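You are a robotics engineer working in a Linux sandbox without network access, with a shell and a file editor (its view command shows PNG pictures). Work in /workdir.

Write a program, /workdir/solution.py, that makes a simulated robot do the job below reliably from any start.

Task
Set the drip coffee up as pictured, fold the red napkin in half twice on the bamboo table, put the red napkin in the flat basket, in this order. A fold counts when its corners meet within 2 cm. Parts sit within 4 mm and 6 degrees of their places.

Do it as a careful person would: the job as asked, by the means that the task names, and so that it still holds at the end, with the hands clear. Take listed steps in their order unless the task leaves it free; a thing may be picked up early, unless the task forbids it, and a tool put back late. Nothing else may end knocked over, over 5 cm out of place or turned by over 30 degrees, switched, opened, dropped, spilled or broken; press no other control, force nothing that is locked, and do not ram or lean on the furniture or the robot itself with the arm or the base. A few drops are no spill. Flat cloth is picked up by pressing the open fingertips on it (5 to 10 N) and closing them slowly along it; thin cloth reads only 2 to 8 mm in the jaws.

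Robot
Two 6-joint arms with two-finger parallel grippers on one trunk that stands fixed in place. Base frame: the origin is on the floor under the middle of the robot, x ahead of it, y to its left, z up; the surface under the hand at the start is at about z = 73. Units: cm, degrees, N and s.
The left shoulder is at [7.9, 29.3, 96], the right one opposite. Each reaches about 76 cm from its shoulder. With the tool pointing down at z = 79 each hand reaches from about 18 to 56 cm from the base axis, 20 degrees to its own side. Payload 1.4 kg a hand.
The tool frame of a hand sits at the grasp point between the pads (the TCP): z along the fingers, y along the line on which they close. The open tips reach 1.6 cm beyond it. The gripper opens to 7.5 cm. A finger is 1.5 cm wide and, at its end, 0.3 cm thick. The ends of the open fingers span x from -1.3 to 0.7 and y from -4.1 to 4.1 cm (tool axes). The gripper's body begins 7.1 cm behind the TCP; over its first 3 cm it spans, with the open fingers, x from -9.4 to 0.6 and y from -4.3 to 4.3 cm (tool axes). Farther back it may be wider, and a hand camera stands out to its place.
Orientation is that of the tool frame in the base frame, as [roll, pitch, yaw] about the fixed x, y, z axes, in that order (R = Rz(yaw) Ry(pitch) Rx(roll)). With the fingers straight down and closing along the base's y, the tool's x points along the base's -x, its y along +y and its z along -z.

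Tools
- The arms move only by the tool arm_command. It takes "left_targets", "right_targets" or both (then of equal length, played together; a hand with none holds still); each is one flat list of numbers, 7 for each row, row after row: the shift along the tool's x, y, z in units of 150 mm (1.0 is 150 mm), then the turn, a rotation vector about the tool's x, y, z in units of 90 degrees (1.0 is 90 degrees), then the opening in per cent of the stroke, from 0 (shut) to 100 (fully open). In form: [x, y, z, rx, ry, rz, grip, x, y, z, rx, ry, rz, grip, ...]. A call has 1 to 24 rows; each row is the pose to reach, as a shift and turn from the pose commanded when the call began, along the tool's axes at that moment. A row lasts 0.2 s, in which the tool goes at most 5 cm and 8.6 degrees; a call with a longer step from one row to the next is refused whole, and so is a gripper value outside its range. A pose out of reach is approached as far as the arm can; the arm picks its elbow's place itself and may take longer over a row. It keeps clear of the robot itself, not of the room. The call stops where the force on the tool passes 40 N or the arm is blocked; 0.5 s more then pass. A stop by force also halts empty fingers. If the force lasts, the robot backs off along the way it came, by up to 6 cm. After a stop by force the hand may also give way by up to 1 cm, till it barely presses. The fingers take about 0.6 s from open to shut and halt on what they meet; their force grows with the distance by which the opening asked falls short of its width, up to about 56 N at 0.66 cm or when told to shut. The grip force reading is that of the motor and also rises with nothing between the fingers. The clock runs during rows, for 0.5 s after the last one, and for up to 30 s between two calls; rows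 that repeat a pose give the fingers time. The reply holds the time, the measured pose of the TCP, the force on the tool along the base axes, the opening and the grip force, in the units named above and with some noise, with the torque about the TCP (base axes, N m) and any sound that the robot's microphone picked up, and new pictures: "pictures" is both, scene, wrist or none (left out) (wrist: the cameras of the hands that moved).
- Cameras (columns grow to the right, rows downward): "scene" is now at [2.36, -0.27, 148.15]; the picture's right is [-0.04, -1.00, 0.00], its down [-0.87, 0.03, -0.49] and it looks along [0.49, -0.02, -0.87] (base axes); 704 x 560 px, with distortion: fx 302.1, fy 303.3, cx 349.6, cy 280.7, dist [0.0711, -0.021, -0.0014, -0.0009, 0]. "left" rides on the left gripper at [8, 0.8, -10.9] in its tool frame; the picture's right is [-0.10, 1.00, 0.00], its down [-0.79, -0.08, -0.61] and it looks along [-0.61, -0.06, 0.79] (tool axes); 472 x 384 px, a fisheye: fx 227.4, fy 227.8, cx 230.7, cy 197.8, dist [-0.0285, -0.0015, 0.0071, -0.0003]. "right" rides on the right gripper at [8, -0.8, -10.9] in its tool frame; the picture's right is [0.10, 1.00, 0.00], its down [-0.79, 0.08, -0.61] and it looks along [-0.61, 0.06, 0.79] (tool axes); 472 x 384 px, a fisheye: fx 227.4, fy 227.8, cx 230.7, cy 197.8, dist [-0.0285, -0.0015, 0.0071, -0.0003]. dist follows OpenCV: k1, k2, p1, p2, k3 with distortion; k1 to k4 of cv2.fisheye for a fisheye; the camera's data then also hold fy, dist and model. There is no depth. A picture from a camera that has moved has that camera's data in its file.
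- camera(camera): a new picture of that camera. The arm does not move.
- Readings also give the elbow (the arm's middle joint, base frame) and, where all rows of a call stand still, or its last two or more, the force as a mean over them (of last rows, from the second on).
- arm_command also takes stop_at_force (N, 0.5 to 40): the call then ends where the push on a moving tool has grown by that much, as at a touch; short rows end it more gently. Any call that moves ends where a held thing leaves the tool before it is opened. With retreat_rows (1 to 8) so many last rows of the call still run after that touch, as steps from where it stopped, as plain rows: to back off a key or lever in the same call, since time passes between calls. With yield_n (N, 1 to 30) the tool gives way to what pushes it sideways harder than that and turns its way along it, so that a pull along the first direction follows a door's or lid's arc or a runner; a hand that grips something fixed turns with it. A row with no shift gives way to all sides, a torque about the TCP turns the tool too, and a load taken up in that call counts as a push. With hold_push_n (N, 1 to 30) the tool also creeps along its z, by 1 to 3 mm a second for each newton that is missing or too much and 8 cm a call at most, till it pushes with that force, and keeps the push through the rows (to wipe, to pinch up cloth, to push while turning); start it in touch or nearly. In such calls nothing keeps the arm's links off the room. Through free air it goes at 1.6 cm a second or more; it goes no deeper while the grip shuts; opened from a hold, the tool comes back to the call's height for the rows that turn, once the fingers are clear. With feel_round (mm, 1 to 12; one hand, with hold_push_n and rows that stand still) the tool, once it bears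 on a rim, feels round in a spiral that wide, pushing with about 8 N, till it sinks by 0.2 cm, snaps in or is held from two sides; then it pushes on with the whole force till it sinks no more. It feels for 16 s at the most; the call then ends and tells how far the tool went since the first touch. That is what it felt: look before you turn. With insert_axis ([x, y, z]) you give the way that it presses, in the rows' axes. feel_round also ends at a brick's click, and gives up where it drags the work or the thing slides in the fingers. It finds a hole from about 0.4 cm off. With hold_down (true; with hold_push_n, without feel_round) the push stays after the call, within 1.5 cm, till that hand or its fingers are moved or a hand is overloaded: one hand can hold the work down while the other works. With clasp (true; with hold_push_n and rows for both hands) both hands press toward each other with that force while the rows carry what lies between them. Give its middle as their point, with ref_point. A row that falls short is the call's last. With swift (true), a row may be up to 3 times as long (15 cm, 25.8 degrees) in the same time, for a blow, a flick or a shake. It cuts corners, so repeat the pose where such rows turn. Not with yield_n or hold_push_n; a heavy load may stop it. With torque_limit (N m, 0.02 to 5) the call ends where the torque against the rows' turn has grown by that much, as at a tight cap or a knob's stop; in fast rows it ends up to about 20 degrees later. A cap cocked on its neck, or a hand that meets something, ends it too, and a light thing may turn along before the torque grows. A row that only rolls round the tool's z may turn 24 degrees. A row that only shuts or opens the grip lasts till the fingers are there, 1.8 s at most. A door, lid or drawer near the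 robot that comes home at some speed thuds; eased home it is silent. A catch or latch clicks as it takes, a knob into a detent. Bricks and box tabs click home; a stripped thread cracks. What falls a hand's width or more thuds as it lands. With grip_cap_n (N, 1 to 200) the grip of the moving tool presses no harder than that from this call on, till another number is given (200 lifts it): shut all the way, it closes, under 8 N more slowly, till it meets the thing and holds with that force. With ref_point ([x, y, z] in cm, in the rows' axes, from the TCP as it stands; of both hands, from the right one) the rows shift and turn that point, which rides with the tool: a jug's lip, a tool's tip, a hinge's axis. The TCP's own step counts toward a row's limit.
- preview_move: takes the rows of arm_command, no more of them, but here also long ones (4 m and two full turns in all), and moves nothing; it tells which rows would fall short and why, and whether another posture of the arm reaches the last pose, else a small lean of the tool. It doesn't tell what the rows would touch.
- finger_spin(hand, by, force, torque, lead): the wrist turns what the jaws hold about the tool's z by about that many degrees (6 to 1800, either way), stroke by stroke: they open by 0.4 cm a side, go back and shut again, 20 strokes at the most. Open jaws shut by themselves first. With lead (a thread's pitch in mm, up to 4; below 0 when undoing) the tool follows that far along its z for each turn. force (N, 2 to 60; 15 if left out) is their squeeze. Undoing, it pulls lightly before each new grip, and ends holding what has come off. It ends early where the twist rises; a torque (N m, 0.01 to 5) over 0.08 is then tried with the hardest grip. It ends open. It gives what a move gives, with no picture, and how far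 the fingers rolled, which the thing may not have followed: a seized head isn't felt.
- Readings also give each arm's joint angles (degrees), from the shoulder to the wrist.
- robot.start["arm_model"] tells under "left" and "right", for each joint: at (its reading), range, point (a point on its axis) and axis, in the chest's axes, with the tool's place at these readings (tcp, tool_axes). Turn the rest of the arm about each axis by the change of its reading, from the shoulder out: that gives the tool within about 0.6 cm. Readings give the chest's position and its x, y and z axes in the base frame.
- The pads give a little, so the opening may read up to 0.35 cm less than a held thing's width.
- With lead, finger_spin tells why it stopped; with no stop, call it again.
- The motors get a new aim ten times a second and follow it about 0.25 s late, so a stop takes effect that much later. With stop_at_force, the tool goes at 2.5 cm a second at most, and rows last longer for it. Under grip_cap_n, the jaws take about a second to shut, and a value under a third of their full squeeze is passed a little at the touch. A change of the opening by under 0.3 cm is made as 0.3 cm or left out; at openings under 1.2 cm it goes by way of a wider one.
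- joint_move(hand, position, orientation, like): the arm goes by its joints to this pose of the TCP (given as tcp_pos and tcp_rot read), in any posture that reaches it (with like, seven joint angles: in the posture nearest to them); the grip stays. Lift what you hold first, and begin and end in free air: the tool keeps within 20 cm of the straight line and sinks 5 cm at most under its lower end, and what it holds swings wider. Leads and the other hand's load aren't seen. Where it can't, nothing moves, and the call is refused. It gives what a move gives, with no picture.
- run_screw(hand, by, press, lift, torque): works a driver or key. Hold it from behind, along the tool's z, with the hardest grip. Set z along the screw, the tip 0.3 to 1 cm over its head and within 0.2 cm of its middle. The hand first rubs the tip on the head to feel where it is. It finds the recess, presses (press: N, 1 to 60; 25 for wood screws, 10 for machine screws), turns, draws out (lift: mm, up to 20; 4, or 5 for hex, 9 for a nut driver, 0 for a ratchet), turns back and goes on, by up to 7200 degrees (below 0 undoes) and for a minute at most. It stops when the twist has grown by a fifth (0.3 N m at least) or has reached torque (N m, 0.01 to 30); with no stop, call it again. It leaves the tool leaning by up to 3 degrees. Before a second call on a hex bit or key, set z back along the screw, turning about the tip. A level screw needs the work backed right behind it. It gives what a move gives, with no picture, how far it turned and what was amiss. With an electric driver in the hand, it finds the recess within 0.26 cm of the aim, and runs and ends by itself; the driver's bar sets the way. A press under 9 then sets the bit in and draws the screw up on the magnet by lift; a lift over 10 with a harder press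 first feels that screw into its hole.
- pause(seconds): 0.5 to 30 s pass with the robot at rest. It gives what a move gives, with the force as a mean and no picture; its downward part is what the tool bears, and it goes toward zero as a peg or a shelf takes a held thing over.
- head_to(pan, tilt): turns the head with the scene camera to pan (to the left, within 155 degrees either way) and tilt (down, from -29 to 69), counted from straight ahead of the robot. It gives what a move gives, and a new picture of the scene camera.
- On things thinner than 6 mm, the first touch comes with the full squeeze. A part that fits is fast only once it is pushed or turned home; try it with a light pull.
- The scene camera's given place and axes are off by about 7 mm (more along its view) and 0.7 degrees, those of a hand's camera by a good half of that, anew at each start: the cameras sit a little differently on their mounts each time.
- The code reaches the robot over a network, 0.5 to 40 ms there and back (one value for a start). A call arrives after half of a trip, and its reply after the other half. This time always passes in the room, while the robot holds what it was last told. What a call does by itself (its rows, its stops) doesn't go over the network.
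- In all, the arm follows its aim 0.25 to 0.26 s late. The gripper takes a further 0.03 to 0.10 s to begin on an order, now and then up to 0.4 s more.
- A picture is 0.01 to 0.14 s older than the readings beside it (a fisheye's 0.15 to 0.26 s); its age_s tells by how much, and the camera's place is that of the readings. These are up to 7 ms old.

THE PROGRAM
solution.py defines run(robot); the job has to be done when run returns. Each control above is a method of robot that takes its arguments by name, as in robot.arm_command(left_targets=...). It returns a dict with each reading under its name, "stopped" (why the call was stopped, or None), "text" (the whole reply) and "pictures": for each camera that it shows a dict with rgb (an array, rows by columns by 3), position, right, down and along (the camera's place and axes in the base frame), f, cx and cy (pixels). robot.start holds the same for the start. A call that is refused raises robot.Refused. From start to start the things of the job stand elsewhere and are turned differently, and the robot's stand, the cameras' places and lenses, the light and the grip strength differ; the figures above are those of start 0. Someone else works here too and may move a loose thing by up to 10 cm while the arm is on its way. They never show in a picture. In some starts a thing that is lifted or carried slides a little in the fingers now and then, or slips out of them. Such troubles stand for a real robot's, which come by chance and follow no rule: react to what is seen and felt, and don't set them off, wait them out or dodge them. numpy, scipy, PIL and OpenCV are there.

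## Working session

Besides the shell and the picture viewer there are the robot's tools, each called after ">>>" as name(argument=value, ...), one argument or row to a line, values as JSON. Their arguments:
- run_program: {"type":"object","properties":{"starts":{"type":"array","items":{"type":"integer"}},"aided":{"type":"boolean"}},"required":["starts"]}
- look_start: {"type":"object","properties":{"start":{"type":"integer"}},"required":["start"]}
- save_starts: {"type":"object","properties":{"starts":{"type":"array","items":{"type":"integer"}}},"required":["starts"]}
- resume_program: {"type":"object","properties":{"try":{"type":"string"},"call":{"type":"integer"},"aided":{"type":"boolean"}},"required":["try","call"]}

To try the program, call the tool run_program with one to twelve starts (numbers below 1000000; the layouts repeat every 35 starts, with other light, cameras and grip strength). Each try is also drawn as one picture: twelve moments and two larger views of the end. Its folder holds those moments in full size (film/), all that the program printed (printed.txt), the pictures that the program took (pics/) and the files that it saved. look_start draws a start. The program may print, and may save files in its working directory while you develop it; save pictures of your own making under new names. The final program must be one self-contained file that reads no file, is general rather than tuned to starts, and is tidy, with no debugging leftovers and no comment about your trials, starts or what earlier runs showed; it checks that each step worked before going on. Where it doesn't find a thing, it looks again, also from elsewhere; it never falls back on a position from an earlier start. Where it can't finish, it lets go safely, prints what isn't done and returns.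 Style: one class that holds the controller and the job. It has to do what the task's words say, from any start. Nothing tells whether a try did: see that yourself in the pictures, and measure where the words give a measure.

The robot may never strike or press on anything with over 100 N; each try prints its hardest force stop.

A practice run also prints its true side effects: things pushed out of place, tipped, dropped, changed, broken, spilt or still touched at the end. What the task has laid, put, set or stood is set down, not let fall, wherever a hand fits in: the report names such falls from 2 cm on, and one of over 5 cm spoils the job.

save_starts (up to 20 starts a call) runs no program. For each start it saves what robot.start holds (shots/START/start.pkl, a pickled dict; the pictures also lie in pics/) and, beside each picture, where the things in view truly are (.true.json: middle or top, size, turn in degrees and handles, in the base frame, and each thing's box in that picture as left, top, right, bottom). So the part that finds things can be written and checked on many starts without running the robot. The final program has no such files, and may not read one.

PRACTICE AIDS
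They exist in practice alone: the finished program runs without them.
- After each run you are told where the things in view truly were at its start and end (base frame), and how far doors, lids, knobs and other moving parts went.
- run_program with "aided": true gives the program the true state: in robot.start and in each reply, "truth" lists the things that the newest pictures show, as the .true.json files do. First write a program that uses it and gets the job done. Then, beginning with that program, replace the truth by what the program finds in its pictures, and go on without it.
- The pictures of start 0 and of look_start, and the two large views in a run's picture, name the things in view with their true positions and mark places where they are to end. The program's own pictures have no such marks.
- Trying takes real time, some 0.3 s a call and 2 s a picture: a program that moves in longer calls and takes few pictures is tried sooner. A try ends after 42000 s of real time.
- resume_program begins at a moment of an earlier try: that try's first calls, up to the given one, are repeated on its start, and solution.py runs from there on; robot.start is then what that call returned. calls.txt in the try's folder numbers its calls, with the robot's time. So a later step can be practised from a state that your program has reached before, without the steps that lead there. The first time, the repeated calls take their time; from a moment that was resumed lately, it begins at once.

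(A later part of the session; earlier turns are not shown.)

```bash
cd /workdir; cat src/50_class.py
```

```text
# ---------------------------------------------------------------- the controller and the job

# The filter's blocks of six numbers, each with its mean and standard deviation at the start. A joint's
# error is an offset, a sag under its load, a lag behind its last motion, and a play that any move renews.
ARM_ERRORS = {'offset': ([0] * 6, [1.5, 1.5, 1.5, 2, 2, 3]),
              'sag': ([0, 0.03, 0.1, 0.8, 0.8, 0], [0, 0.12, 0.25, 0.7, 0.7, 0.2]),
              'lag': ([0.12, 0.03, 0.03, 0, 0.05, 0.05], [0.06, 0.05, 0.06, 0.06, 0.07, 0.05]),
              'play': ([0] * 6, [0.07, 0.08, 0.1, 0.2, 0.25, 0.15]),
              'mount': ([0] * 6, [0.25, 0.25, 0.45, 0.4, 0.4, 0.4])}
BLOCKS = {'scene': ([0] * 6, [0.7, 0.7, 1.0, 0.7, 0.7, 0.7]), 'glance': ([0] * 6, [0.08] * 6),
          **{(hand, kind): prior for hand in SIDE for kind, prior in ARM_ERRORS.items()},
          **{name: ([0] * 6, [0] * 6) for name in (*RINGS, 'napkin')}}
SLOT = {key: slice(6 * i, 6 * i + 6) for i, key in enumerate(BLOCKS)}
# The share of a thing's edges that a picture has to show for it to count as seen.
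SEEN = {'server': 0.47, 'phin': 0.5, 'lid': 0.55, 'tea': 0.5, 'press': 0.5, 'pot': 0.45, 'tumbler': 0.4,
        'basket': 0.45, 'napkin': 0.55}
# The score that a search's find has to reach.
FOUND = {'server': 0.5, 'phin': 0.35, 'lid': 0.45, 'tea': 0.18, 'press': 0.38, 'pot': 0.25, 'tumbler': 0.24, 'basket': 0.38}


class Job:
    """A step that can't be done raises RuntimeError; the job then lets go, looks again and tries anew."""

    def __init__(self, robot):
        self.robot, self.reading = robot, robot.start
        self.x = np.concatenate([mean for mean, _ in BLOCKS.values()]).astype(float)
        self.spread = np.diag(np.concatenate([sigma for _, sigma in BLOCKS.values()]) ** 2)
        self.anchor, self.holder, self.fixtures, self.missed = {}, {}, {'table': shift(z=TABLE)}, set(FOUND)
        self.aim = {hand: self.read(hand) for hand in SIDE}
        self.gap = {hand: self.reading[hand + '_finger_gap'] for hand in SIDE}
        self.q = {hand: joints(hand, self.read(hand)) for hand in SIDE}
        self.loads = {hand: joint_loads(hand, self.q[hand]) for hand in SIDE}
        self.sense = {hand: np.zeros(6) for hand in SIDE}
        self.mount = {hand: invert(self.read(hand)) @ camera_pose(robot.start['pictures'][hand]) for hand in SIDE}
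        self.pictures, self.placed, self.adrift, self.tilts = {}, [], set(), {}
        self.cloth = self.corners = self.edge = self.origin = None

    # ------------------------------------------------------------ the belief

    def read(self, hand):
        roll, pitch, yaw = self.reading[hand + '_tcp_rot']
        return shift(*self.reading[hand + '_tcp_pos']) @ turn(2, yaw) @ turn(1, pitch) @ turn(0, roll)

    def joint_errors(self, hand, x, loads):
        offset, sag, lag, play = (x[SLOT[hand, kind]] for kind in ('offset', 'sag', 'lag', 'play'))
        return offset + sag * loads - lag * self.sense[hand] + play

    def tool(self, hand, x=None):
        """Where the hand truly is."""
        x = self.x if x is None else x
        return links(hand, self.q[hand] + self.joint_errors(hand, x, self.loads[hand]))[-1]

    def tools(self):
        return {hand: self.tool(hand) for hand in SIDE}

    def reading_for(self, hand, pose):
        """What the hand reads when it truly is at pose."""
        q = joints(hand, pose)
        return links(hand, q - self.joint_errors(hand, self.x, joint_loads(hand, q)))[-1]

    def eye(self, camera, x=None):
        x = self.x if x is None else x
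        if camera == 'scene':
            return self.pictures['scene']['pose'] @ twist(x[SLOT['scene']] + x[SLOT['glance']])
        return self.tool(camera, x) @ self.mount[camera] @ twist(x[SLOT[camera, 'mount']])

    def pose(self, name, x=None):
        x = self.x if x is None else x
        local = self.anchor[name] @ twist(x[SLOT[name]])
        return self.tool(self.holder[name], x) @ local if self.holder.get(name) else local

    def poses(self):
        return {**self.fixtures, **{name: self.pose(name) for name in self.anchor}}

    def columns(self, *owners):
        """The filter's entries that belong to these things, hands or cameras."""
        owners += ('glance',) * ('scene' in owners) + tuple(self.holder.get(owner) for owner in owners)
        return [i for key, slot in SLOT.items() if (key if isinstance(key, str) else key[0]) in owners
                for i in range(slot.start, slot.stop)]

    def learn(self, miss, *owners):
        """Updates the filter with the knowledge that miss(x) is a standard normal error."""
        prior = self.x
        for _ in range(3):
            value, slope = derive(miss, self.x, self.columns(*owners))
            gain = np.linalg.solve(slope @ self.spread @ slope.T + np.eye(len(value)), slope @ self.spread).T
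            before, self.x = self.x, prior - gain @ (value - slope @ (self.x - prior))
            if abs(self.x - before).max() < 0.3:
                break
        rest = np.eye(len(prior)) - gain @ slope
        self.spread = rest @ self.spread @ rest.T + gain @ gain.T

    def forget(self, key, kept, sigma):
        """Keeps only a share of what is known of a block, and adds new doubt."""
        slot, kept = SLOT[key], np.broadcast_to(kept, 6)
        self.x[slot] *= kept
        self.spread[slot] *= kept[:, None]
        self.spread[:, slot] *= kept
        self.spread[slot, slot] += np.diag(np.square(sigma))

    def put(self, name, pose, sigma):
        self.anchor[name], self.holder[name] = pose, None
        self.forget(name, 0, sigma)

    def loosen(self, name, slide, angle):
        """Allows for a thing's having moved: over its support, or between the pads."""
        if self.holder[name]:
            lever = invert(self.anchor[name]) @ shift(*PAD)
            slope = derive(lambda v: untwist(lever @ twist(v) @ invert(lever)), np.zeros(6), range(6))[1]
            slope *= [slide, 0.005, slide, angle / 10, angle, angle / 10]
            self.spread[SLOT[name], SLOT[name]] += slope @ slope.T
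        elif self.pose(name)[2, 3] > TABLE + 0.6:
            self.forget(name, 1, [slide / 2, slide / 2, slide / 2, angle, angle, 0])
        else:
            self.forget(name, 1, [slide, slide, 0, 0, 0, angle])

    def hand_over(self, name, holder):
        """Lets a thing ride with a hand from now on, or with none."""
        def local(x):
            return (invert(self.tool(holder, x)) if holder else np.eye(4)) @ self.pose(name, x)

        anchor, change = local(self.x), np.eye(len(self.x))
        change[SLOT[name]] = derive(lambda x: untwist(invert(anchor) @ local(x)), self.x, self.columns(name, holder))[1]
        self.spread = change @ self.spread @ change.T
        self.x[SLOT[name]] = 0
        self.anchor[name], self.holder[name] = anchor, holder

    def note(self, reply):
        self.reading = reply
        for hand in SIDE:
            q = joints(hand, self.read(hand))
            moved, self.q[hand] = q - self.q[hand], q
            if abs(moved).max() > 0.12:
                self.loads[hand] = joint_loads(hand, q)
                self.sense[hand] = np.clip(self.sense[hand] + moved / 0.2, -1, 1)
                kept = np.exp(-abs(moved) / 1.0 - 0.1)
                self.forget((hand, 'play'), kept, np.sqrt(1 - kept ** 2) * ARM_ERRORS['play'][1])
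                self.forget((hand, 'offset'), 1, np.full(6, 0.015 * np.sqrt(abs(moved).max())))
                for name in (name for name, holder in self.holder.items() if holder == hand):
                    self.loosen(name, 0.02 + 0.003 * abs(moved).max(), 0.2 + 0.03 * abs(moved).max())

    # ------------------------------------------------------------ looking

    def develop(self, camera, picture):
        picture = self.pictures[camera] = dict(picture, planes=colour_planes(picture['rgb']))
        if camera == 'scene':
            picture.update(pose=camera_pose(picture), clear=np.ones(picture['planes'].shape[:2], np.float32))
            self.forget('glance', 0, BLOCKS['glance'][1])
        else:
            tool = invert(self.eye(camera)) @ self.tool(camera)
            picture['clear'] = hand_mask(picture, tool, self.reading[camera + '_finger_gap'])
        picture['tint'] = table_tint(picture)
        return picture

    def register(self, picture, relative, edges_at, enough, *owners):
        """Fits edges whose pose in the camera's frame is relative(x), and learns from them if enough are found."""
        guess = relative(self.x)
        slope = derive(lambda x: untwist(invert(guess) @ relative(x)), self.x, self.columns(*owners))[1]
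        pose, share, evidence = fit_edges(picture, guess, slope @ self.spread @ slope.T, edges_at)
        if share >= enough:
            self.learn(lambda x: evidence[0] @ untwist(invert(pose) @ relative(x)) - evidence[1], *owners)
        return share >= enough

    def see_fingers(self, hand, picture):
        """Learns from the fingers' outline how the camera sits on the hand."""
        picture = dict(picture, planes=colour_planes(picture['rgb']), clear=np.ones(picture['rgb'].shape[:2], 'f4'))
        edges = finger_edges(self.reading[hand + '_finger_gap'])
        return self.register(picture, lambda x: invert(self.mount[hand] @ twist(x[SLOT[hand, 'mount']])),
                             lambda _: edges, 0.6, hand)

    def see(self, camera, name):
        """Looks for a thing in a camera's last picture: True if seen, False if it isn't there, None if unsure."""
        picture, eye, poses = self.pictures[camera], self.eye(camera), self.poses()

        def edges_at(pose):
            edges = unhidden_edges(name, {**poses, name: eye @ pose}, eye[:3, 3])
            if len(edges) == 0:
                return edges
            return edges[sample(picture['clear'], project(picture, carry(pose, edges[:, :3]))) > 0.9]

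        def relative(x):
            return invert(self.eye(camera, x)) @ self.pose(name, x)

        guess = relative(self.x)
        shown, whole = len(edges_at(guess)), len(thing_edges(name, invert(guess)[:3, 3]))
        if shown < max(10, 0.3 * whole):
            return None
        if self.register(picture, relative, edges_at, SEEN[name], camera, name):
            return True
        if name in self.placed or self.sunk(name) or shown < 0.6 * whole and not self.holder[name]:
            return None
        spread = self.spread.copy()
        self.loosen(name, 0.8, 6)
        if self.register(picture, relative, edges_at, SEEN[name] + 0.1, camera, name):
            return True
        self.spread = spread
        return False

    def observe(self, camera, picture):
        """Updates the belief from a picture."""
        self.develop(camera, picture)
        for name in SEEN:
            seen = self.see(camera, name) if name in self.anchor else None
            if seen is not None:
                self.missed = self.missed - {name} if seen else self.missed | {name}

    def search(self, camera, strictness=1.0):
        """Searches the table in a camera's last picture for the missed things; tells whether all are found."""
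        for name in FOUND:
            if name not in self.missed or self.holder.get(name):
                continue
            others = {other: self.pose(other) for other in self.anchor.keys() - self.missed - set(self.placed)}
            for score, pose in find_on_table(self.pictures[camera], self.eye(camera), name):
                middle = np.append(carry(pose, [0, 0, 0.6]), 1.0)
                if score > FOUND[name] * strictness and middle[0] > (self.edge or 0) - 3 and all(
                        distance(middle, *other) > 0 for other in others.items() if other[0] in FOUND):
                    self.put(name, pose, [1, 1, 0.02, 0.1, 0.1, 3])
                    if self.see(camera, name) or strictness == 1:
                        self.missed.discard(name)
                        break
            for part in self.placed if name == 'server' else []:
                self.put(part, seat(part, self.poses()), [0.5, 0.5, 0.1, 1.5, 1.5, 0])
        return not self.missed & {name for name in FOUND if not self.holder.get(name)}

    def survey(self):
        """Parks the hands and finds what is not where it was thought to be: with the scene camera, then with a hand's."""
        for pan, tilt, aside in ((-6, 58, 0), (-14, 62, 5), (4, 54, 8)):
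            for hand in sorted(SIDE, key=lambda hand: self.read(hand)[0, 3]):
                self.park(hand, aside)
            self.note(self.robot.head_to(pan=pan, tilt=tilt))
            self.observe('scene', self.reading['pictures']['scene'])
            if self.search('scene'):
                return
        for x, y in [] if self.load('right') else itertools.product((28, 42), (-35, -18, 0)):
            self.travel('right', tool_pose([x, y, 96], heading(outward('right', [x, y]))), look=True)
            if self.search('right', 0.7):
                return
        raise RuntimeError('not found: ' + ', '.join(sorted(self.missed)))

    # ------------------------------------------------------------ moving

    def play(self, rows, look=False, **options):
        """Sends rows of (commanded pose, opening in cm) for one or both hands; tells whether all of them ran."""
        count = len(next(iter(rows.values())))
        for first in range(0, count, 24):
            targets = {}
            for hand, line in rows.items():
                back = invert(self.aim[hand])
                targets[hand + '_targets'] = [
                    float(value) for pose, gap in line[first:first + 24]
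                    for value in (*untwist(back @ pose) / np.repeat([15, 90], 3), np.clip(100 * gap / STROKE, 0, 100))]
            last = first + 24 >= count
            self.note(self.robot.arm_command(pictures='wrist' if look and last else 'none', **targets, **options))
            cut = self.reading['stopped'] or 'out of reach' in self.reading['text']
            for hand, line in rows.items():
                self.aim[hand], self.gap[hand] = line[first:first + 24][-1]
                if cut or 'hold_push_n' in options:
                    self.aim[hand] = self.read(hand)
                    self.adrift.add(hand)
            for name, holder in self.holder.items():
                if holder and self.gap[holder] == 0 and not self.holds(holder, GRIPS[name][0]):
                    self.hand_over(name, None)
                    self.put(name, shift(*self.pose(name)[:2, 3], TABLE), [2, 2, 0.02, 0.1, 0.1, 3])
                    self.missed.add(name)
                    raise RuntimeError(f'the {name} slipped out of the fingers')
            if cut:
                return False
        for hand in rows if look else []:
            self.observe(hand, self.reading['pictures'][hand])
        return True

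    def settle(self, hand):
        """Makes the commanded pose known again after a call that left it unknown. For free air only."""
        if hand in self.adrift:
            self.aim[hand] = self.read(hand)
            with contextlib.suppress(self.robot.Refused):
                self.note(self.robot.joint_move(hand=hand, position=self.reading[hand + '_tcp_pos'],
                                                orientation=self.reading[hand + '_tcp_rot'],
                                                like=self.reading[hand + '_joint angles']))
                self.adrift.discard(hand)

    def glide(self, ways, gap=None, speed=3.0, look=False, rest=0, **options):
        """Moves hands together through commanded poses, easing into and out of each."""
        rows = {hand: [] for hand in ways}
        for leg in range(len(next(iter(ways.values())))):
            ends = {hand: ([self.aim[hand]] + way)[leg:leg + 2] for hand, way in ways.items()}
            if all(abs(a - b).max() < 1e-3 for a, b in ends.values()):
                continue
            cruise = max(steps_between(a, b, speed, 2.7 * speed) for a, b in ends.values())
            pace = np.minimum(1, (np.minimum(np.arange(cruise + 2), np.arange(cruise + 2)[::-1]) + 1) / 3)
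            pace = pace if cruise > 1 else np.ones(1)
            for hand, (a, b) in ends.items():
                rows[hand] += [blend(a, b, share) for share in np.cumsum(pace) / pace.sum()]
        for hand, line in rows.items():
            line += [ways[hand][-1]] * max(rest, 2 * look, len(line) == 0)
        return self.play({hand: [(pose, self.gap[hand] if gap is None else gap) for pose in line]
                          for hand, line in rows.items()}, look, **options)

    def go(self, hand, *poses, **options):
        """Moves a hand through true poses."""
        return self.glide({hand: [self.reading_for(hand, pose) for pose in poses]}, **options)

    def nudge(self, hand, pose, wiggle=0.0, **options):
        """Corrects a hand by what it lacks of a true pose nearby, so that friction is made up for.

        The command never lies more than a light push under the hand. A wiggle circles round it on the way.
        """
        wanted = self.reading_for(hand, pose)
        lead = untwist(invert(wanted) @ self.aim[hand] @ invert(self.tool(hand)) @ pose)
        lead *= np.repeat([min(1, 1.0 / (norm(lead[:3]) + 1e-9)), min(1, 1.0 / (norm(lead[3:]) + 1e-9))], 3)
        aim = wanted @ twist(lead)
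        aim[2, 3] = max(aim[2, 3], self.read(hand)[2, 3] - 1.1)
        if wiggle:
            phases = np.linspace(0, np.pi, 22)
            way = [shift(*wiggle * np.sin(a) ** 0.5 * turn(2, np.degrees(6 * a))[:2, 0]) @ aim for a in phases[:-1]]
            return self.play({hand: [(pose, self.gap[hand]) for pose in way + [aim] * 3]}, **options)
        return self.glide({hand: [aim]}, **{'speed': 0.7, **options})

    def load(self, hand):
        for name, holder in self.holder.items():
            if holder == hand:
                return name, invert(self.tool(hand)) @ self.pose(name)
        return None

    def travel(self, hand, goal, spared=(), **options):
        """Takes a hand to a true pose, over whatever stands between."""
        gap = max(self.reading[hand + '_finger_gap'], options.get('gap') or 0)
        way, _ = plan_route(hand, self.tools(), goal, gap, self.poses(), spared, self.load(hand))
        if hand in self.adrift or options.get('gap', STROKE) < gap - 0.1:
            self.go(hand, way.pop(0))
            self.settle(hand)
        if not self.go(hand, *way, **options):
            raise RuntimeError('the arm did not get to where it was sent')

    def park(self, hand, aside=0):
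        """Takes a hand out of the scene camera's way; what it holds stays upright."""
        goal = tool_pose([22 - aside / 2, -(41 + aside) * SIDE[hand], 100], -20 * SIDE[hand])
        if self.load(hand):
            lean = np.degrees(np.arccos(-self.tool(hand)[2, 2]))
            goal = tool_pose([28, -(50 + aside) * SIDE[hand], 93], -40 * SIDE[hand], lean)
        if norm((self.tool(hand) - goal)[:3, 3]) > 3.5:
            self.travel(hand, goal)

    def fingers(self, hand, gap, rows=3, **options):
        line = [(self.aim[hand], value) for value in np.linspace(self.reading[hand + '_finger_gap'], gap, rows + 1)[1:]]
        return self.play({hand: line + line[-1:] * 2}, **options)
```

```bash
cd /workdir; cat src/45_cloth.py src/80_run.py src/35_search.py; cat tmp/x2.py tmp/vars.py tmp/dbg.py
```

```text
# ---------------------------------------------------------------- how the hands hold cloth

SQUARE = 30.3


def strains(hand, pose, gap, poses):
    """What speaks against a pose: joint limits, reach and nearby things."""
    farther = shift(*2.5 * outward(hand, pose[:3, 3])) @ pose
    short = norm((links(hand, joints(hand, farther))[-1] - farther)[:3, 3])
    room = min(clearance([pose], gap, poses, ('table', 'basket')),
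               clearance([shift(z=z) @ pose for z in (0, 2, 4, 6)], gap, {name: poses[name] for name in STACKING}) - 0.5)
    return np.array([max(6 - leeway(hand, pose), 0) / 2.2 + 2 * short, 1.7 * max(1.5 - room, 0)])


def ease(aims, poses, guesses=None, level=(), fixed=None, gap=0.0, upright=10, onward=(0, 0, 0)):
    """For each hand's spot and yaw, the tool's pose with the least swing, lean and roll that reach it with ease.

    Also returns these tilts. The hands in level keep both fingertips equally high. fixed holds the pose of a hand that stays.
    """
    def unpack(values):
        tilts = {hand: tilt * [1, 1, hand not in level] for hand, tilt in zip(aims, values.reshape(-1, 3))}
        return {hand: tips_pose(spot, yaw + tilts[hand][0], *tilts[hand][1:]) for hand, (spot, yaw) in aims.items()}, tilts

    def faults(values):
        tools, tilts = unpack(values)
        both = {**(fixed or {}), **tools}
        parts = [[1.7 * max(margin - room_between(both), 0) if len(both) > 1 else 0]]
        for hand, tilt in tilts.items():
            parts += [(tilt - [0, upright, 0]) / ([15, 10, 1] if hand in level else [30, 40, 30]), strains(hand, shift(*onward) @ tools[hand], gap, poses)]
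        return np.concatenate(parts)

    margin = 1.8 + 0.15 * max(np.ptp([spot for spot, _ in aims.values()], axis=0).max() - 14, 0)
    starts = [np.ravel([(guesses or {}).get(hand, (0, upright, 0)) for hand in aims]), np.tile([0, 30, 0], len(aims))]
    fits = [least_squares(faults, start + 0.1, x_scale=10, ftol=0.01, max_nfev=15) for start in starts]
    return unpack(min(fits, key=lambda fit: fit.cost).x)


def gathering(pose, way, opening, share, step, hem):
    """The pose and gap at a share of closing on cloth that lies toward way.

    At a hem, the inner finger nearly stays, and the hand rolls so that the outer one keeps a step lower, on the table.
    """
    gap = opening * (1 - share)
    pivot = shift(*carry(pose, TIPS) + way * gap / 2) @ turn(2, heading(way))
    roll = np.degrees(step / max(opening + 0.3, 1.5) - step / max(gap + 0.3, 1.5))
    return shift(*way * opening * share * V['follow'] * hem) @ pivot @ turn(1, roll * hem) @ invert(pivot) @ pose, gap


def flat_frame(point, yaw):
    return shift(*point[:2], TABLE) @ turn(2, yaw)


def line_aims(frame, x, z, width, facings):
    """Each hand's spot and yaw for holding the ends of a line, x ahead of its frame and z over it."""
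    return {hand: (carry(frame, [x, -SIDE[hand] * width / 2, z]), heading(frame[:2, 0]) + 90 * facing)
            for hand, facing in facings.items()}


def strip_site(poses, edge, limit):
    """Where the first fold's open side is laid, no farther left than limit: a frame with x toward the fold.

    The strip points at the robot, keeps off the other things, and lets the hands finish both folds within easy reach.
    """
    area = np.array([[x, y, 0, 2.5] for x in np.linspace(0, 19, 5) for y in np.linspace(-15, 15, 7)])
    sites = []
    for slant, y in itertools.product(range(10, 31, 4), range(-10, 36)):
        site = flat_frame([0, y], slant - 90)
        site = shift(max(edge + V['margin'], 26) - carry(site, area[:, :3])[:, 0].min()) @ site
        balls = np.column_stack([carry(site, area[:, :3]), area[:, 3]])
        room = min(distance(balls, name, pose) for name, pose in poses.items() if name in RINGS)
        reaches = [norm(carry(site, spot)[:2] - [6, -30 * SIDE[hand]])
                   for hand, spot in (('left', [4.5, 14, 0]), ('right', [28, 0, 0]), ('right', [3.5, -14, 0]))]
        sites.append((np.sum(np.maximum(np.subtract(reaches, [56, 48, 50]), 0) ** 2) / 10 + slant / 10 + abs(y - 10) / 50
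                      + 10 * max(-room, 0) + 5 * max(balls[:, 1].max() - limit, 0), len(sites), site))
    return min(sites)[2]

    # ------------------------------------------------------------ the whole job

    def release(self):
        """Sets down what the hands hold, and lets go."""
        pinching = [hand for hand in SIDE if self.holds_cloth(hand)]
        if pinching:
            for hand in pinching:
                self.settle(hand)
            drop = min(clearance([self.tool(hand)], 0, self.poses()) for hand in pinching) - 2
            self.glide({hand: [shift(z=-max(drop, 0)) @ self.aim[hand]] for hand in pinching}, speed=1.5)
        for hand in SIDE:
            if self.load(hand):
                name = self.load(hand)[0]
                self.go(hand, shift(z=STACKING[name][2] + 1.5) @ self.tool(hand), speed=1.0)
                self.stand(name, hand, *self.origin)
            elif self.gap[hand] == 0:
                self.fingers(hand, min(self.reading[hand + '_finger_gap'] + 2, STROKE))
                self.withdraw(hand, 3)

    def attempt(self, step, *arguments):
        """Does a step of the job; after a trouble it lets go, looks and tries again. Tells whether it is done."""
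        for tries in range(6):
            try:
                if tries:
                    self.release()
                    self.survey()
                step(*arguments)
                return True
            except (RuntimeError, self.robot.Refused) as trouble:
                print(trouble)
        return False

    def begin(self):
        self.find_napkin()
        self.fixtures['card'] = shift(*self.pose('server')[:3, 3]) @ CARD

    def finish(self):
        self.release()
        for hand in sorted(SIDE, key=lambda hand: self.read(hand)[0, 3]):
            self.park(hand)

    def run(self):
        for hand in SIDE:
            self.see_fingers(hand, self.robot.start['pictures'][hand])
        steps = [('finding the things', self.begin), ('making room', self.make_room),
                 *((f'setting up the {name}', self.place, name) for name in STACKING),
                 ('folding the napkin', self.fold), ('putting the napkin in the basket', self.stow)]
        while steps and self.attempt(*steps[0][1:]):
            del steps[0]
        for _ in range(2):
            with contextlib.suppress(RuntimeError, self.robot.Refused):
                self.finish()
        print('Not done: ' + ', '.join(words for words, *_ in steps) if steps else 'Done.')


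def run(robot):
    Job(robot).run()


def table_tint(picture):
    planes = picture['planes'][picture['clear'] > 0]
    wood = planes[(planes[:, 0] > 0.8) & (planes[:, 1] < -0.15) & (planes[:, 1] > -0.5)]
    return np.median(wood, axis=0) * [0, 1, 1] if len(wood) > 500 else np.array([0, -0.33, 0.12])


def likeness(picture, pose, name, offsets):
    """How well a thing's colours match, from 0 to 1, for each of many offsets in the camera's frame."""
    angles = np.arange(6) * np.pi / 3
    spots = np.array([[r * np.cos(a), r * np.sin(a), *rest] for r, *rest in COLOURS[name] for a in angles])
    seen = sample(picture['planes'], project(picture, carry(pose, spots[:, :3]) + offsets[:, None]))
    miss = (seen - picture['tint'] - spots[:, 3:]) / [0.17, 0.13 if name == 'tea' else 0.06, 0.04]
    return np.exp(-(miss ** 2).sum(-1) / 4).mean(1)


def search_table(picture, camera, name):
    """Likely poses of a thing that stands anywhere on the table, the best match first."""
    step = 0.4 if name in BODIES else 0.8
    yaws = {'server': range(0, 180, 9), 'basket': range(0, 90, 9)}.get(name, [0])
    tile = np.array(list(itertools.product(np.arange(-6, 6, step), np.arange(-6, 6, step), [0])))
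    seen, finds = invert(camera), []
    for x, y in itertools.product(range(24, 80, 12), range(-60, 42, 12)):
        colour = likeness(picture, seen @ shift(x, y, TABLE), name, tile @ seen[:3, :3].T)
        grid, colour = tile[colour > 0.2], colour[colour > 0.2]
        for yaw in yaws if len(grid) else []:
            pose = shift(x, y, TABLE) @ turn(2, yaw)
            edges = unhidden_edges(name, {name: pose}, camera[:3, 3])
            edges = edges if name in BODIES else edges[edges[:, 9] == STEP]
            score = colour * match(picture, seen @ pose, edges, grid @ seen[:3, :3].T, 3.5 * step)
            for _ in range(2):
                best = np.argmax(score)
                finds.append((score[best], shift(*grid[best]) @ pose))
                score[norm(grid - grid[best], axis=1) < 3] = -1
    poses = []
    for score, pose in sorted(finds, key=lambda find: -find[0])[:200]:
        if score > 0.05 and all(norm(pose[:3, 3] - other[:3, 3]) > 2.5 for other in poses):
            poses.append(pose)
    return poses[:4] + [pose @ turn(2, 180) for pose in poses[:4] if name == 'server']


def find_on_table(picture, camera, name):
    """The search's poses, fitted and scored, the best first."""
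    def edges_at(pose):
        return unhidden_edges(name, {name: camera @ pose}, camera[:3, 3])

    finds, none = [], np.zeros((1, 3))
    for pose in search_table(picture, camera, name):
        pose = fit_edges(picture, invert(camera) @ pose, np.diag([0.4, 0.4, 0.05, 0.3, 0.3, 4]) ** 2, edges_at)[0]
        score = match(picture, pose, edges_at(pose), none) * likeness(picture, pose, name, none)
        finds.append((score[0], camera @ pose))
    return sorted(finds, key=lambda find: -find[0])


# The spots of the table at which pictures are read for cloth and for the table's edge.
PITCH = 0.2
GRID = np.dstack(np.meshgrid(np.arange(12, 85, PITCH), np.arange(-68, 58, PITCH), TABLE + 0.2, indexing='ij'))


def from_above(picture, camera):
    """The picture's planes at the grid's spots, with colours beyond the table's, and where they can be seen."""
    pixels = project(picture, carry(invert(camera), GRID))
    return sample(picture['planes'], pixels) - picture['tint'], sample(picture['clear'], pixels) > 0.9


def cloth_spots(picture, camera):
    """The spots that the largest patch of red and white check covers."""
    planes, clear = from_above(picture, camera)
    light, blue, red = np.moveaxis(planes, 2, 0)
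    pink = (blue + 0.7 * red > 0.135) & (light + 1.5 * red > 0.35) & clear
    check = cv2.blur((pink & (red > 0.08)).astype(np.float32), (11, 11)) > 0.2
    mask = pink & (cv2.dilate(check.astype(np.uint8), np.ones((13, 13), np.uint8)) > 0)
    count, labels = cv2.connectedComponents(mask.astype(np.uint8))
    return GRID[labels == 1 + np.argmax(np.bincount(labels[mask] - 1, minlength=1))] if count > 1 else GRID[:0, 0]


def cloth_corners(spots, yaw):
    """The corners of a patch, counter-clockwise from the near left as seen along yaw, and its frame."""
    (x, y), _, angle = cv2.minAreaRect(spots[:, :2].astype(np.float32))
    frame = shift(x, y, TABLE) @ turn(2, yaw + (angle - yaw + 45) % 90 - 45)
    return spots[np.argmax(carry(invert(frame), spots)[:, :2] @ np.sign(CORNERS[:, :2]).T, axis=0)], frame


def table_edge(picture, camera, y):
    """How far ahead the table begins near y."""
    light = np.median(from_above(picture, camera)[0][:, abs(GRID[0, :, 1] - y) < 22, 0], axis=1)[:150]
    return GRID[3 + np.argmax((light[6:] - light[:-6]) * light[6:] ** 2), 0, 0]

import os
K=os.getcwd().split('start')[-1]
V=dict(levels=8,slack=.25,force=8,force2=6,share=.2,follow=.4,margin=3.7,gap1=5,deep1=3.5,up1=24,way1=((8,6.5),(3,3.2)),hold1=(3.6,3.0),inset1=(1.4,1.2),bias1=(-.2,.35),low1=2,thick=.15,order2=[['right'],['left']],open1=3,fore1=.9,up2=13,up3=22,wait2=1.3,lean2=44,out2=(0,-.3),gap2=5,deep2=3.3,inset2=(2.0,1.6),far=47,over2=0,low2=1.6,way2=((-7,6.5),(-3,2.6)),open2=3,fore2=3.2,smooth=('left',),behind=5.8,past=.6,inset4=.3,lean4=4,roll4=2.5,inset3=7,reach3=49,end3=-6.4,iron=1,z3=3.5,z4=5.5,low3=2.3,speed3=1.5,deep3=8.5,gap3=5,coffee=1,cap=840)
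V.update(VARS.get(int(K.split('_')[0]),{}))
def tc(s): return np.array(s.truth['red napkin']['own_corners'])
_obs=Dbg.observe
def obs(s,c,p):
    r=_obs(s,c,p)
    if 'red napkin' in s.truth and 'tea' in s.placed:
        C=tc(s);s.P('    NAP',s.nobs-1,c[0],*(C-[0,0,73]),s.truth['red napkin'].get('lies_open'))
    return r
Dbg.observe=obs
def spot(s,hand,frame,side,within):
    f=Job.spot_corner(s,hand,frame,side,within);s.P('    hem',hand[0],within,'from',frame[:2,3],'by',f);return f
Dbg.spot_corner=spot
def pressed(s,frames,held,deep,force):
    Job.pressed(s,frames,held,deep,force)
    for h,f in frames.items():
        t=invert(f)@s.tool(h);s.P('@ pressed',h[0],'obs',s.nobs-1,'miss',held[h]-deep[h],'z %.2f'%carry(t,TIPS)[2],'roll %.1f'%(np.degrees(t[2,1])*np.sign(t[0,1])),s.tilts.get(h))
Dbg.pressed=pressed
Dbg.levelled=lambda s,w,g,r:s.P('@ level',*['%s %.2f F%.0f>%.1f'%(h[0],s.lever(h,w[h])/g*2,s.reading[h+'_force'][2],r[h]) for h in r])
_att=Job.attempt
def att(s,step,*a):
    if step.__name__=='begin': s.P(VARS.get(int(K.split('_')[0])))
    if not V['coffee'] and step.__name__ in('place','make_room'):
        if a: s.placed.append(a[0]);s.put(a[0],seat(a[0],s.poses()),[0]*6)
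        return True
    if step.__name__=='stow' and V.get('once',1):
        try: step();return True
        except RuntimeError as e: s.P('>>',e);s.release();s.survey();return False
    r=_att(s,step,*a)
    if not r: s.P('FAILED',step.__name__,*a)
    if a==('tea',): s.P('COFFEE DONE at call',s.n);pickle.dump(s.state(),open('coffee.pkl','wb'))
    if not r and step.__name__ in('place','make_room'):
        with contextlib.suppress(RuntimeError): s.release()
        if a: s.placed.append(a[0]);s.missed.discard(a[0])
        return True
    return r
Dbg.attempt=att
_note=Dbg.note
def note(s,r):
    _note(s,r)
    if r['clock']>(V['cap'] if V['coffee'] else 340): raise KeyboardInterrupt('cap')
Dbg.note=note
if not V['coffee']:
    def see(s,c,name): return None if name in s.placed else _see(s,c,name)
    _see=Dbg.see;Dbg.see=see

A=dict()
B=dict(inset3=4.5)
C=dict(deep3=7.2,iron=0)
D=dict(gap3=6.5,deep3=9.5,iron=0)
VARS={770:A,772:B,773:C,776:D,777:A,778:B,779:C,783:D,786:A,792:B,796:C,799:D}


# ======== DEBUG WRAPPER (development only)
import pickle, time, sys, traceback, copy
np.set_printoptions(precision=2, suppress=True, linewidth=220)
NM = {'server': 'coffee server', 'basket': 'flat basket', 'phin': 'phin cup', 'tea': 'small tea cup', 'pot': 'milk pot', 'lid': 'phin lid', 'press': 'phin press', 'tumbler': 'small tumbler'}
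_fit = fit_edges
SHARES = []
def fit_edges(*a):
    r = _fit(*a); SHARES.append(r[1]); return r
class Dbg(Job):
    def __init__(s, robot):
        s.f = open('out.txt', 'w'); s.pk = open('log.pkl', 'wb'); s.truth = {}; s.n = 0; s.nobs = 0; s.t0 = time.time()
        Job.__init__(s, robot); s.take_truth(robot.start)
    def P(s, *a): print(*a, file=s.f, flush=True)
    def take_truth(s, r):
        for t in r.get('truth') or []: s.truth[t['name']] = t
    def where(s): return '>'.join(f.name for f in traceback.extract_stack() if f.name in Job.__dict__ and f.name not in ('run', 'note', 'play', 'glide', 'attempt', 'place', 'step', 'observe', 'go', 'fold', 'stow', 'glance'))[-60:]
    def state(s): return copy.deepcopy({k: v for k, v in s.__dict__.items() if k not in ('robot', 'f', 'pk', 'pictures', 'reading')} | {'reading': {k: v for k, v in s.reading.items() if k not in ('pictures', 'text')}})
    def note(s, r):
        s.n += 1; s.take_truth(r); Job.note(s, r)
    def play(s, rows, look=False, **o):
        try: return Job.play(s, rows, look, **o)
        finally: s.report(rows)
    def report(s, rows):
        r = s.reading
        for h in rows:
            s.P('#%d t%.0f w%.0f' % (s.n, r['clock'], time.time() - s.t0), s.where(), h[0], len(rows[h]), s.tool(h)[:3, 3], 'lag', (s.read(h) - s.aim[h])[:3, 3], 'F', r[h + '_force'], 'gap', r[h + '_finger_gap'], r[h + '_finger_force'], (r['stopped'] or ''.join(str(v) for k, v in r.items() if 'out of reach' in k))[:90])
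    def see(s, c, name):
        k = len(SHARES); r = Job.see(s, c, name)
        if SHARES[k:]: s.line += ' %s%s%s' % (name[:3], {True: ':', False: '!', None: '?'}[r], '/'.join('%d' % (100 * v) for v in SHARES[k:]))
        return r
    def observe(s, c, p):
        pickle.dump(dict(i=s.nobs, n=s.n, where=s.where(), cam=c, pic={k: v for k, v in p.items() if k != 'rgb'}, png=cv2.imencode('.png', p['rgb'])[1], state=s.state()), s.pk); s.pk.flush()
        s.line = ''; r = Job.observe(s, c, p); extra = ''
        for name in STACKING:
            if name in s.anchor and name not in s.placed and all(n in s.anchor for n in supports(name)):
                d = s.pose(name)[:3, 3] - seat(name, s.poses())[:3, 3]; extra = ' | %s off %s tilt %.1f' % (name, d, s.off_seat(name)[2])
                sup = STACKING[name][0]
                if NM[name] in s.truth and NM[sup] in s.truth:
                    def mid(n): return carry(s.pose(n), [0, 0, {'server': .95}.get(n) or max(b[2] for b in BODIES[n]) / 2])
                    extra += ' ERR %s ttilt %s' % (mid(name) - mid(sup) - np.subtract(s.truth[NM[name]]['centre'], s.truth[NM[sup]]['centre']), s.truth[NM[name]].get('tilt'))
                break
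        s.P('  obs%d' % s.nobs, c[0], s.line, extra); s.nobs += 1
        return r
def run(robot):
    j = Dbg(robot); import builtins
    def pr(*a, **k):
        if 'file' not in k: j.P('>>', *a)
        else: builtins.print(*a, **k)
    globals()['print'] = pr
    try: j.run()
    except (Exception, KeyboardInterrupt):
        j.P(traceback.format_exc()); print(traceback.format_exc()[-100:])
    j.P('END', j.n, time.process_time())
```

```bash
cd /workdir; ls runs | tail -30
```

```text
036_start705
036_start708
036_start718
036_start723
036_start724
036_start727
037_start735
037_start736
037_start737
037_start740
037_start741
037_start742
037_start744
037_start747
037_start751
037_start752
037_start756
037_start758
038_start770
038_start772
038_start773
038_start776
038_start777
038_start778
038_start779
038_start783
038_start786
038_start792
038_start796
038_start799
```

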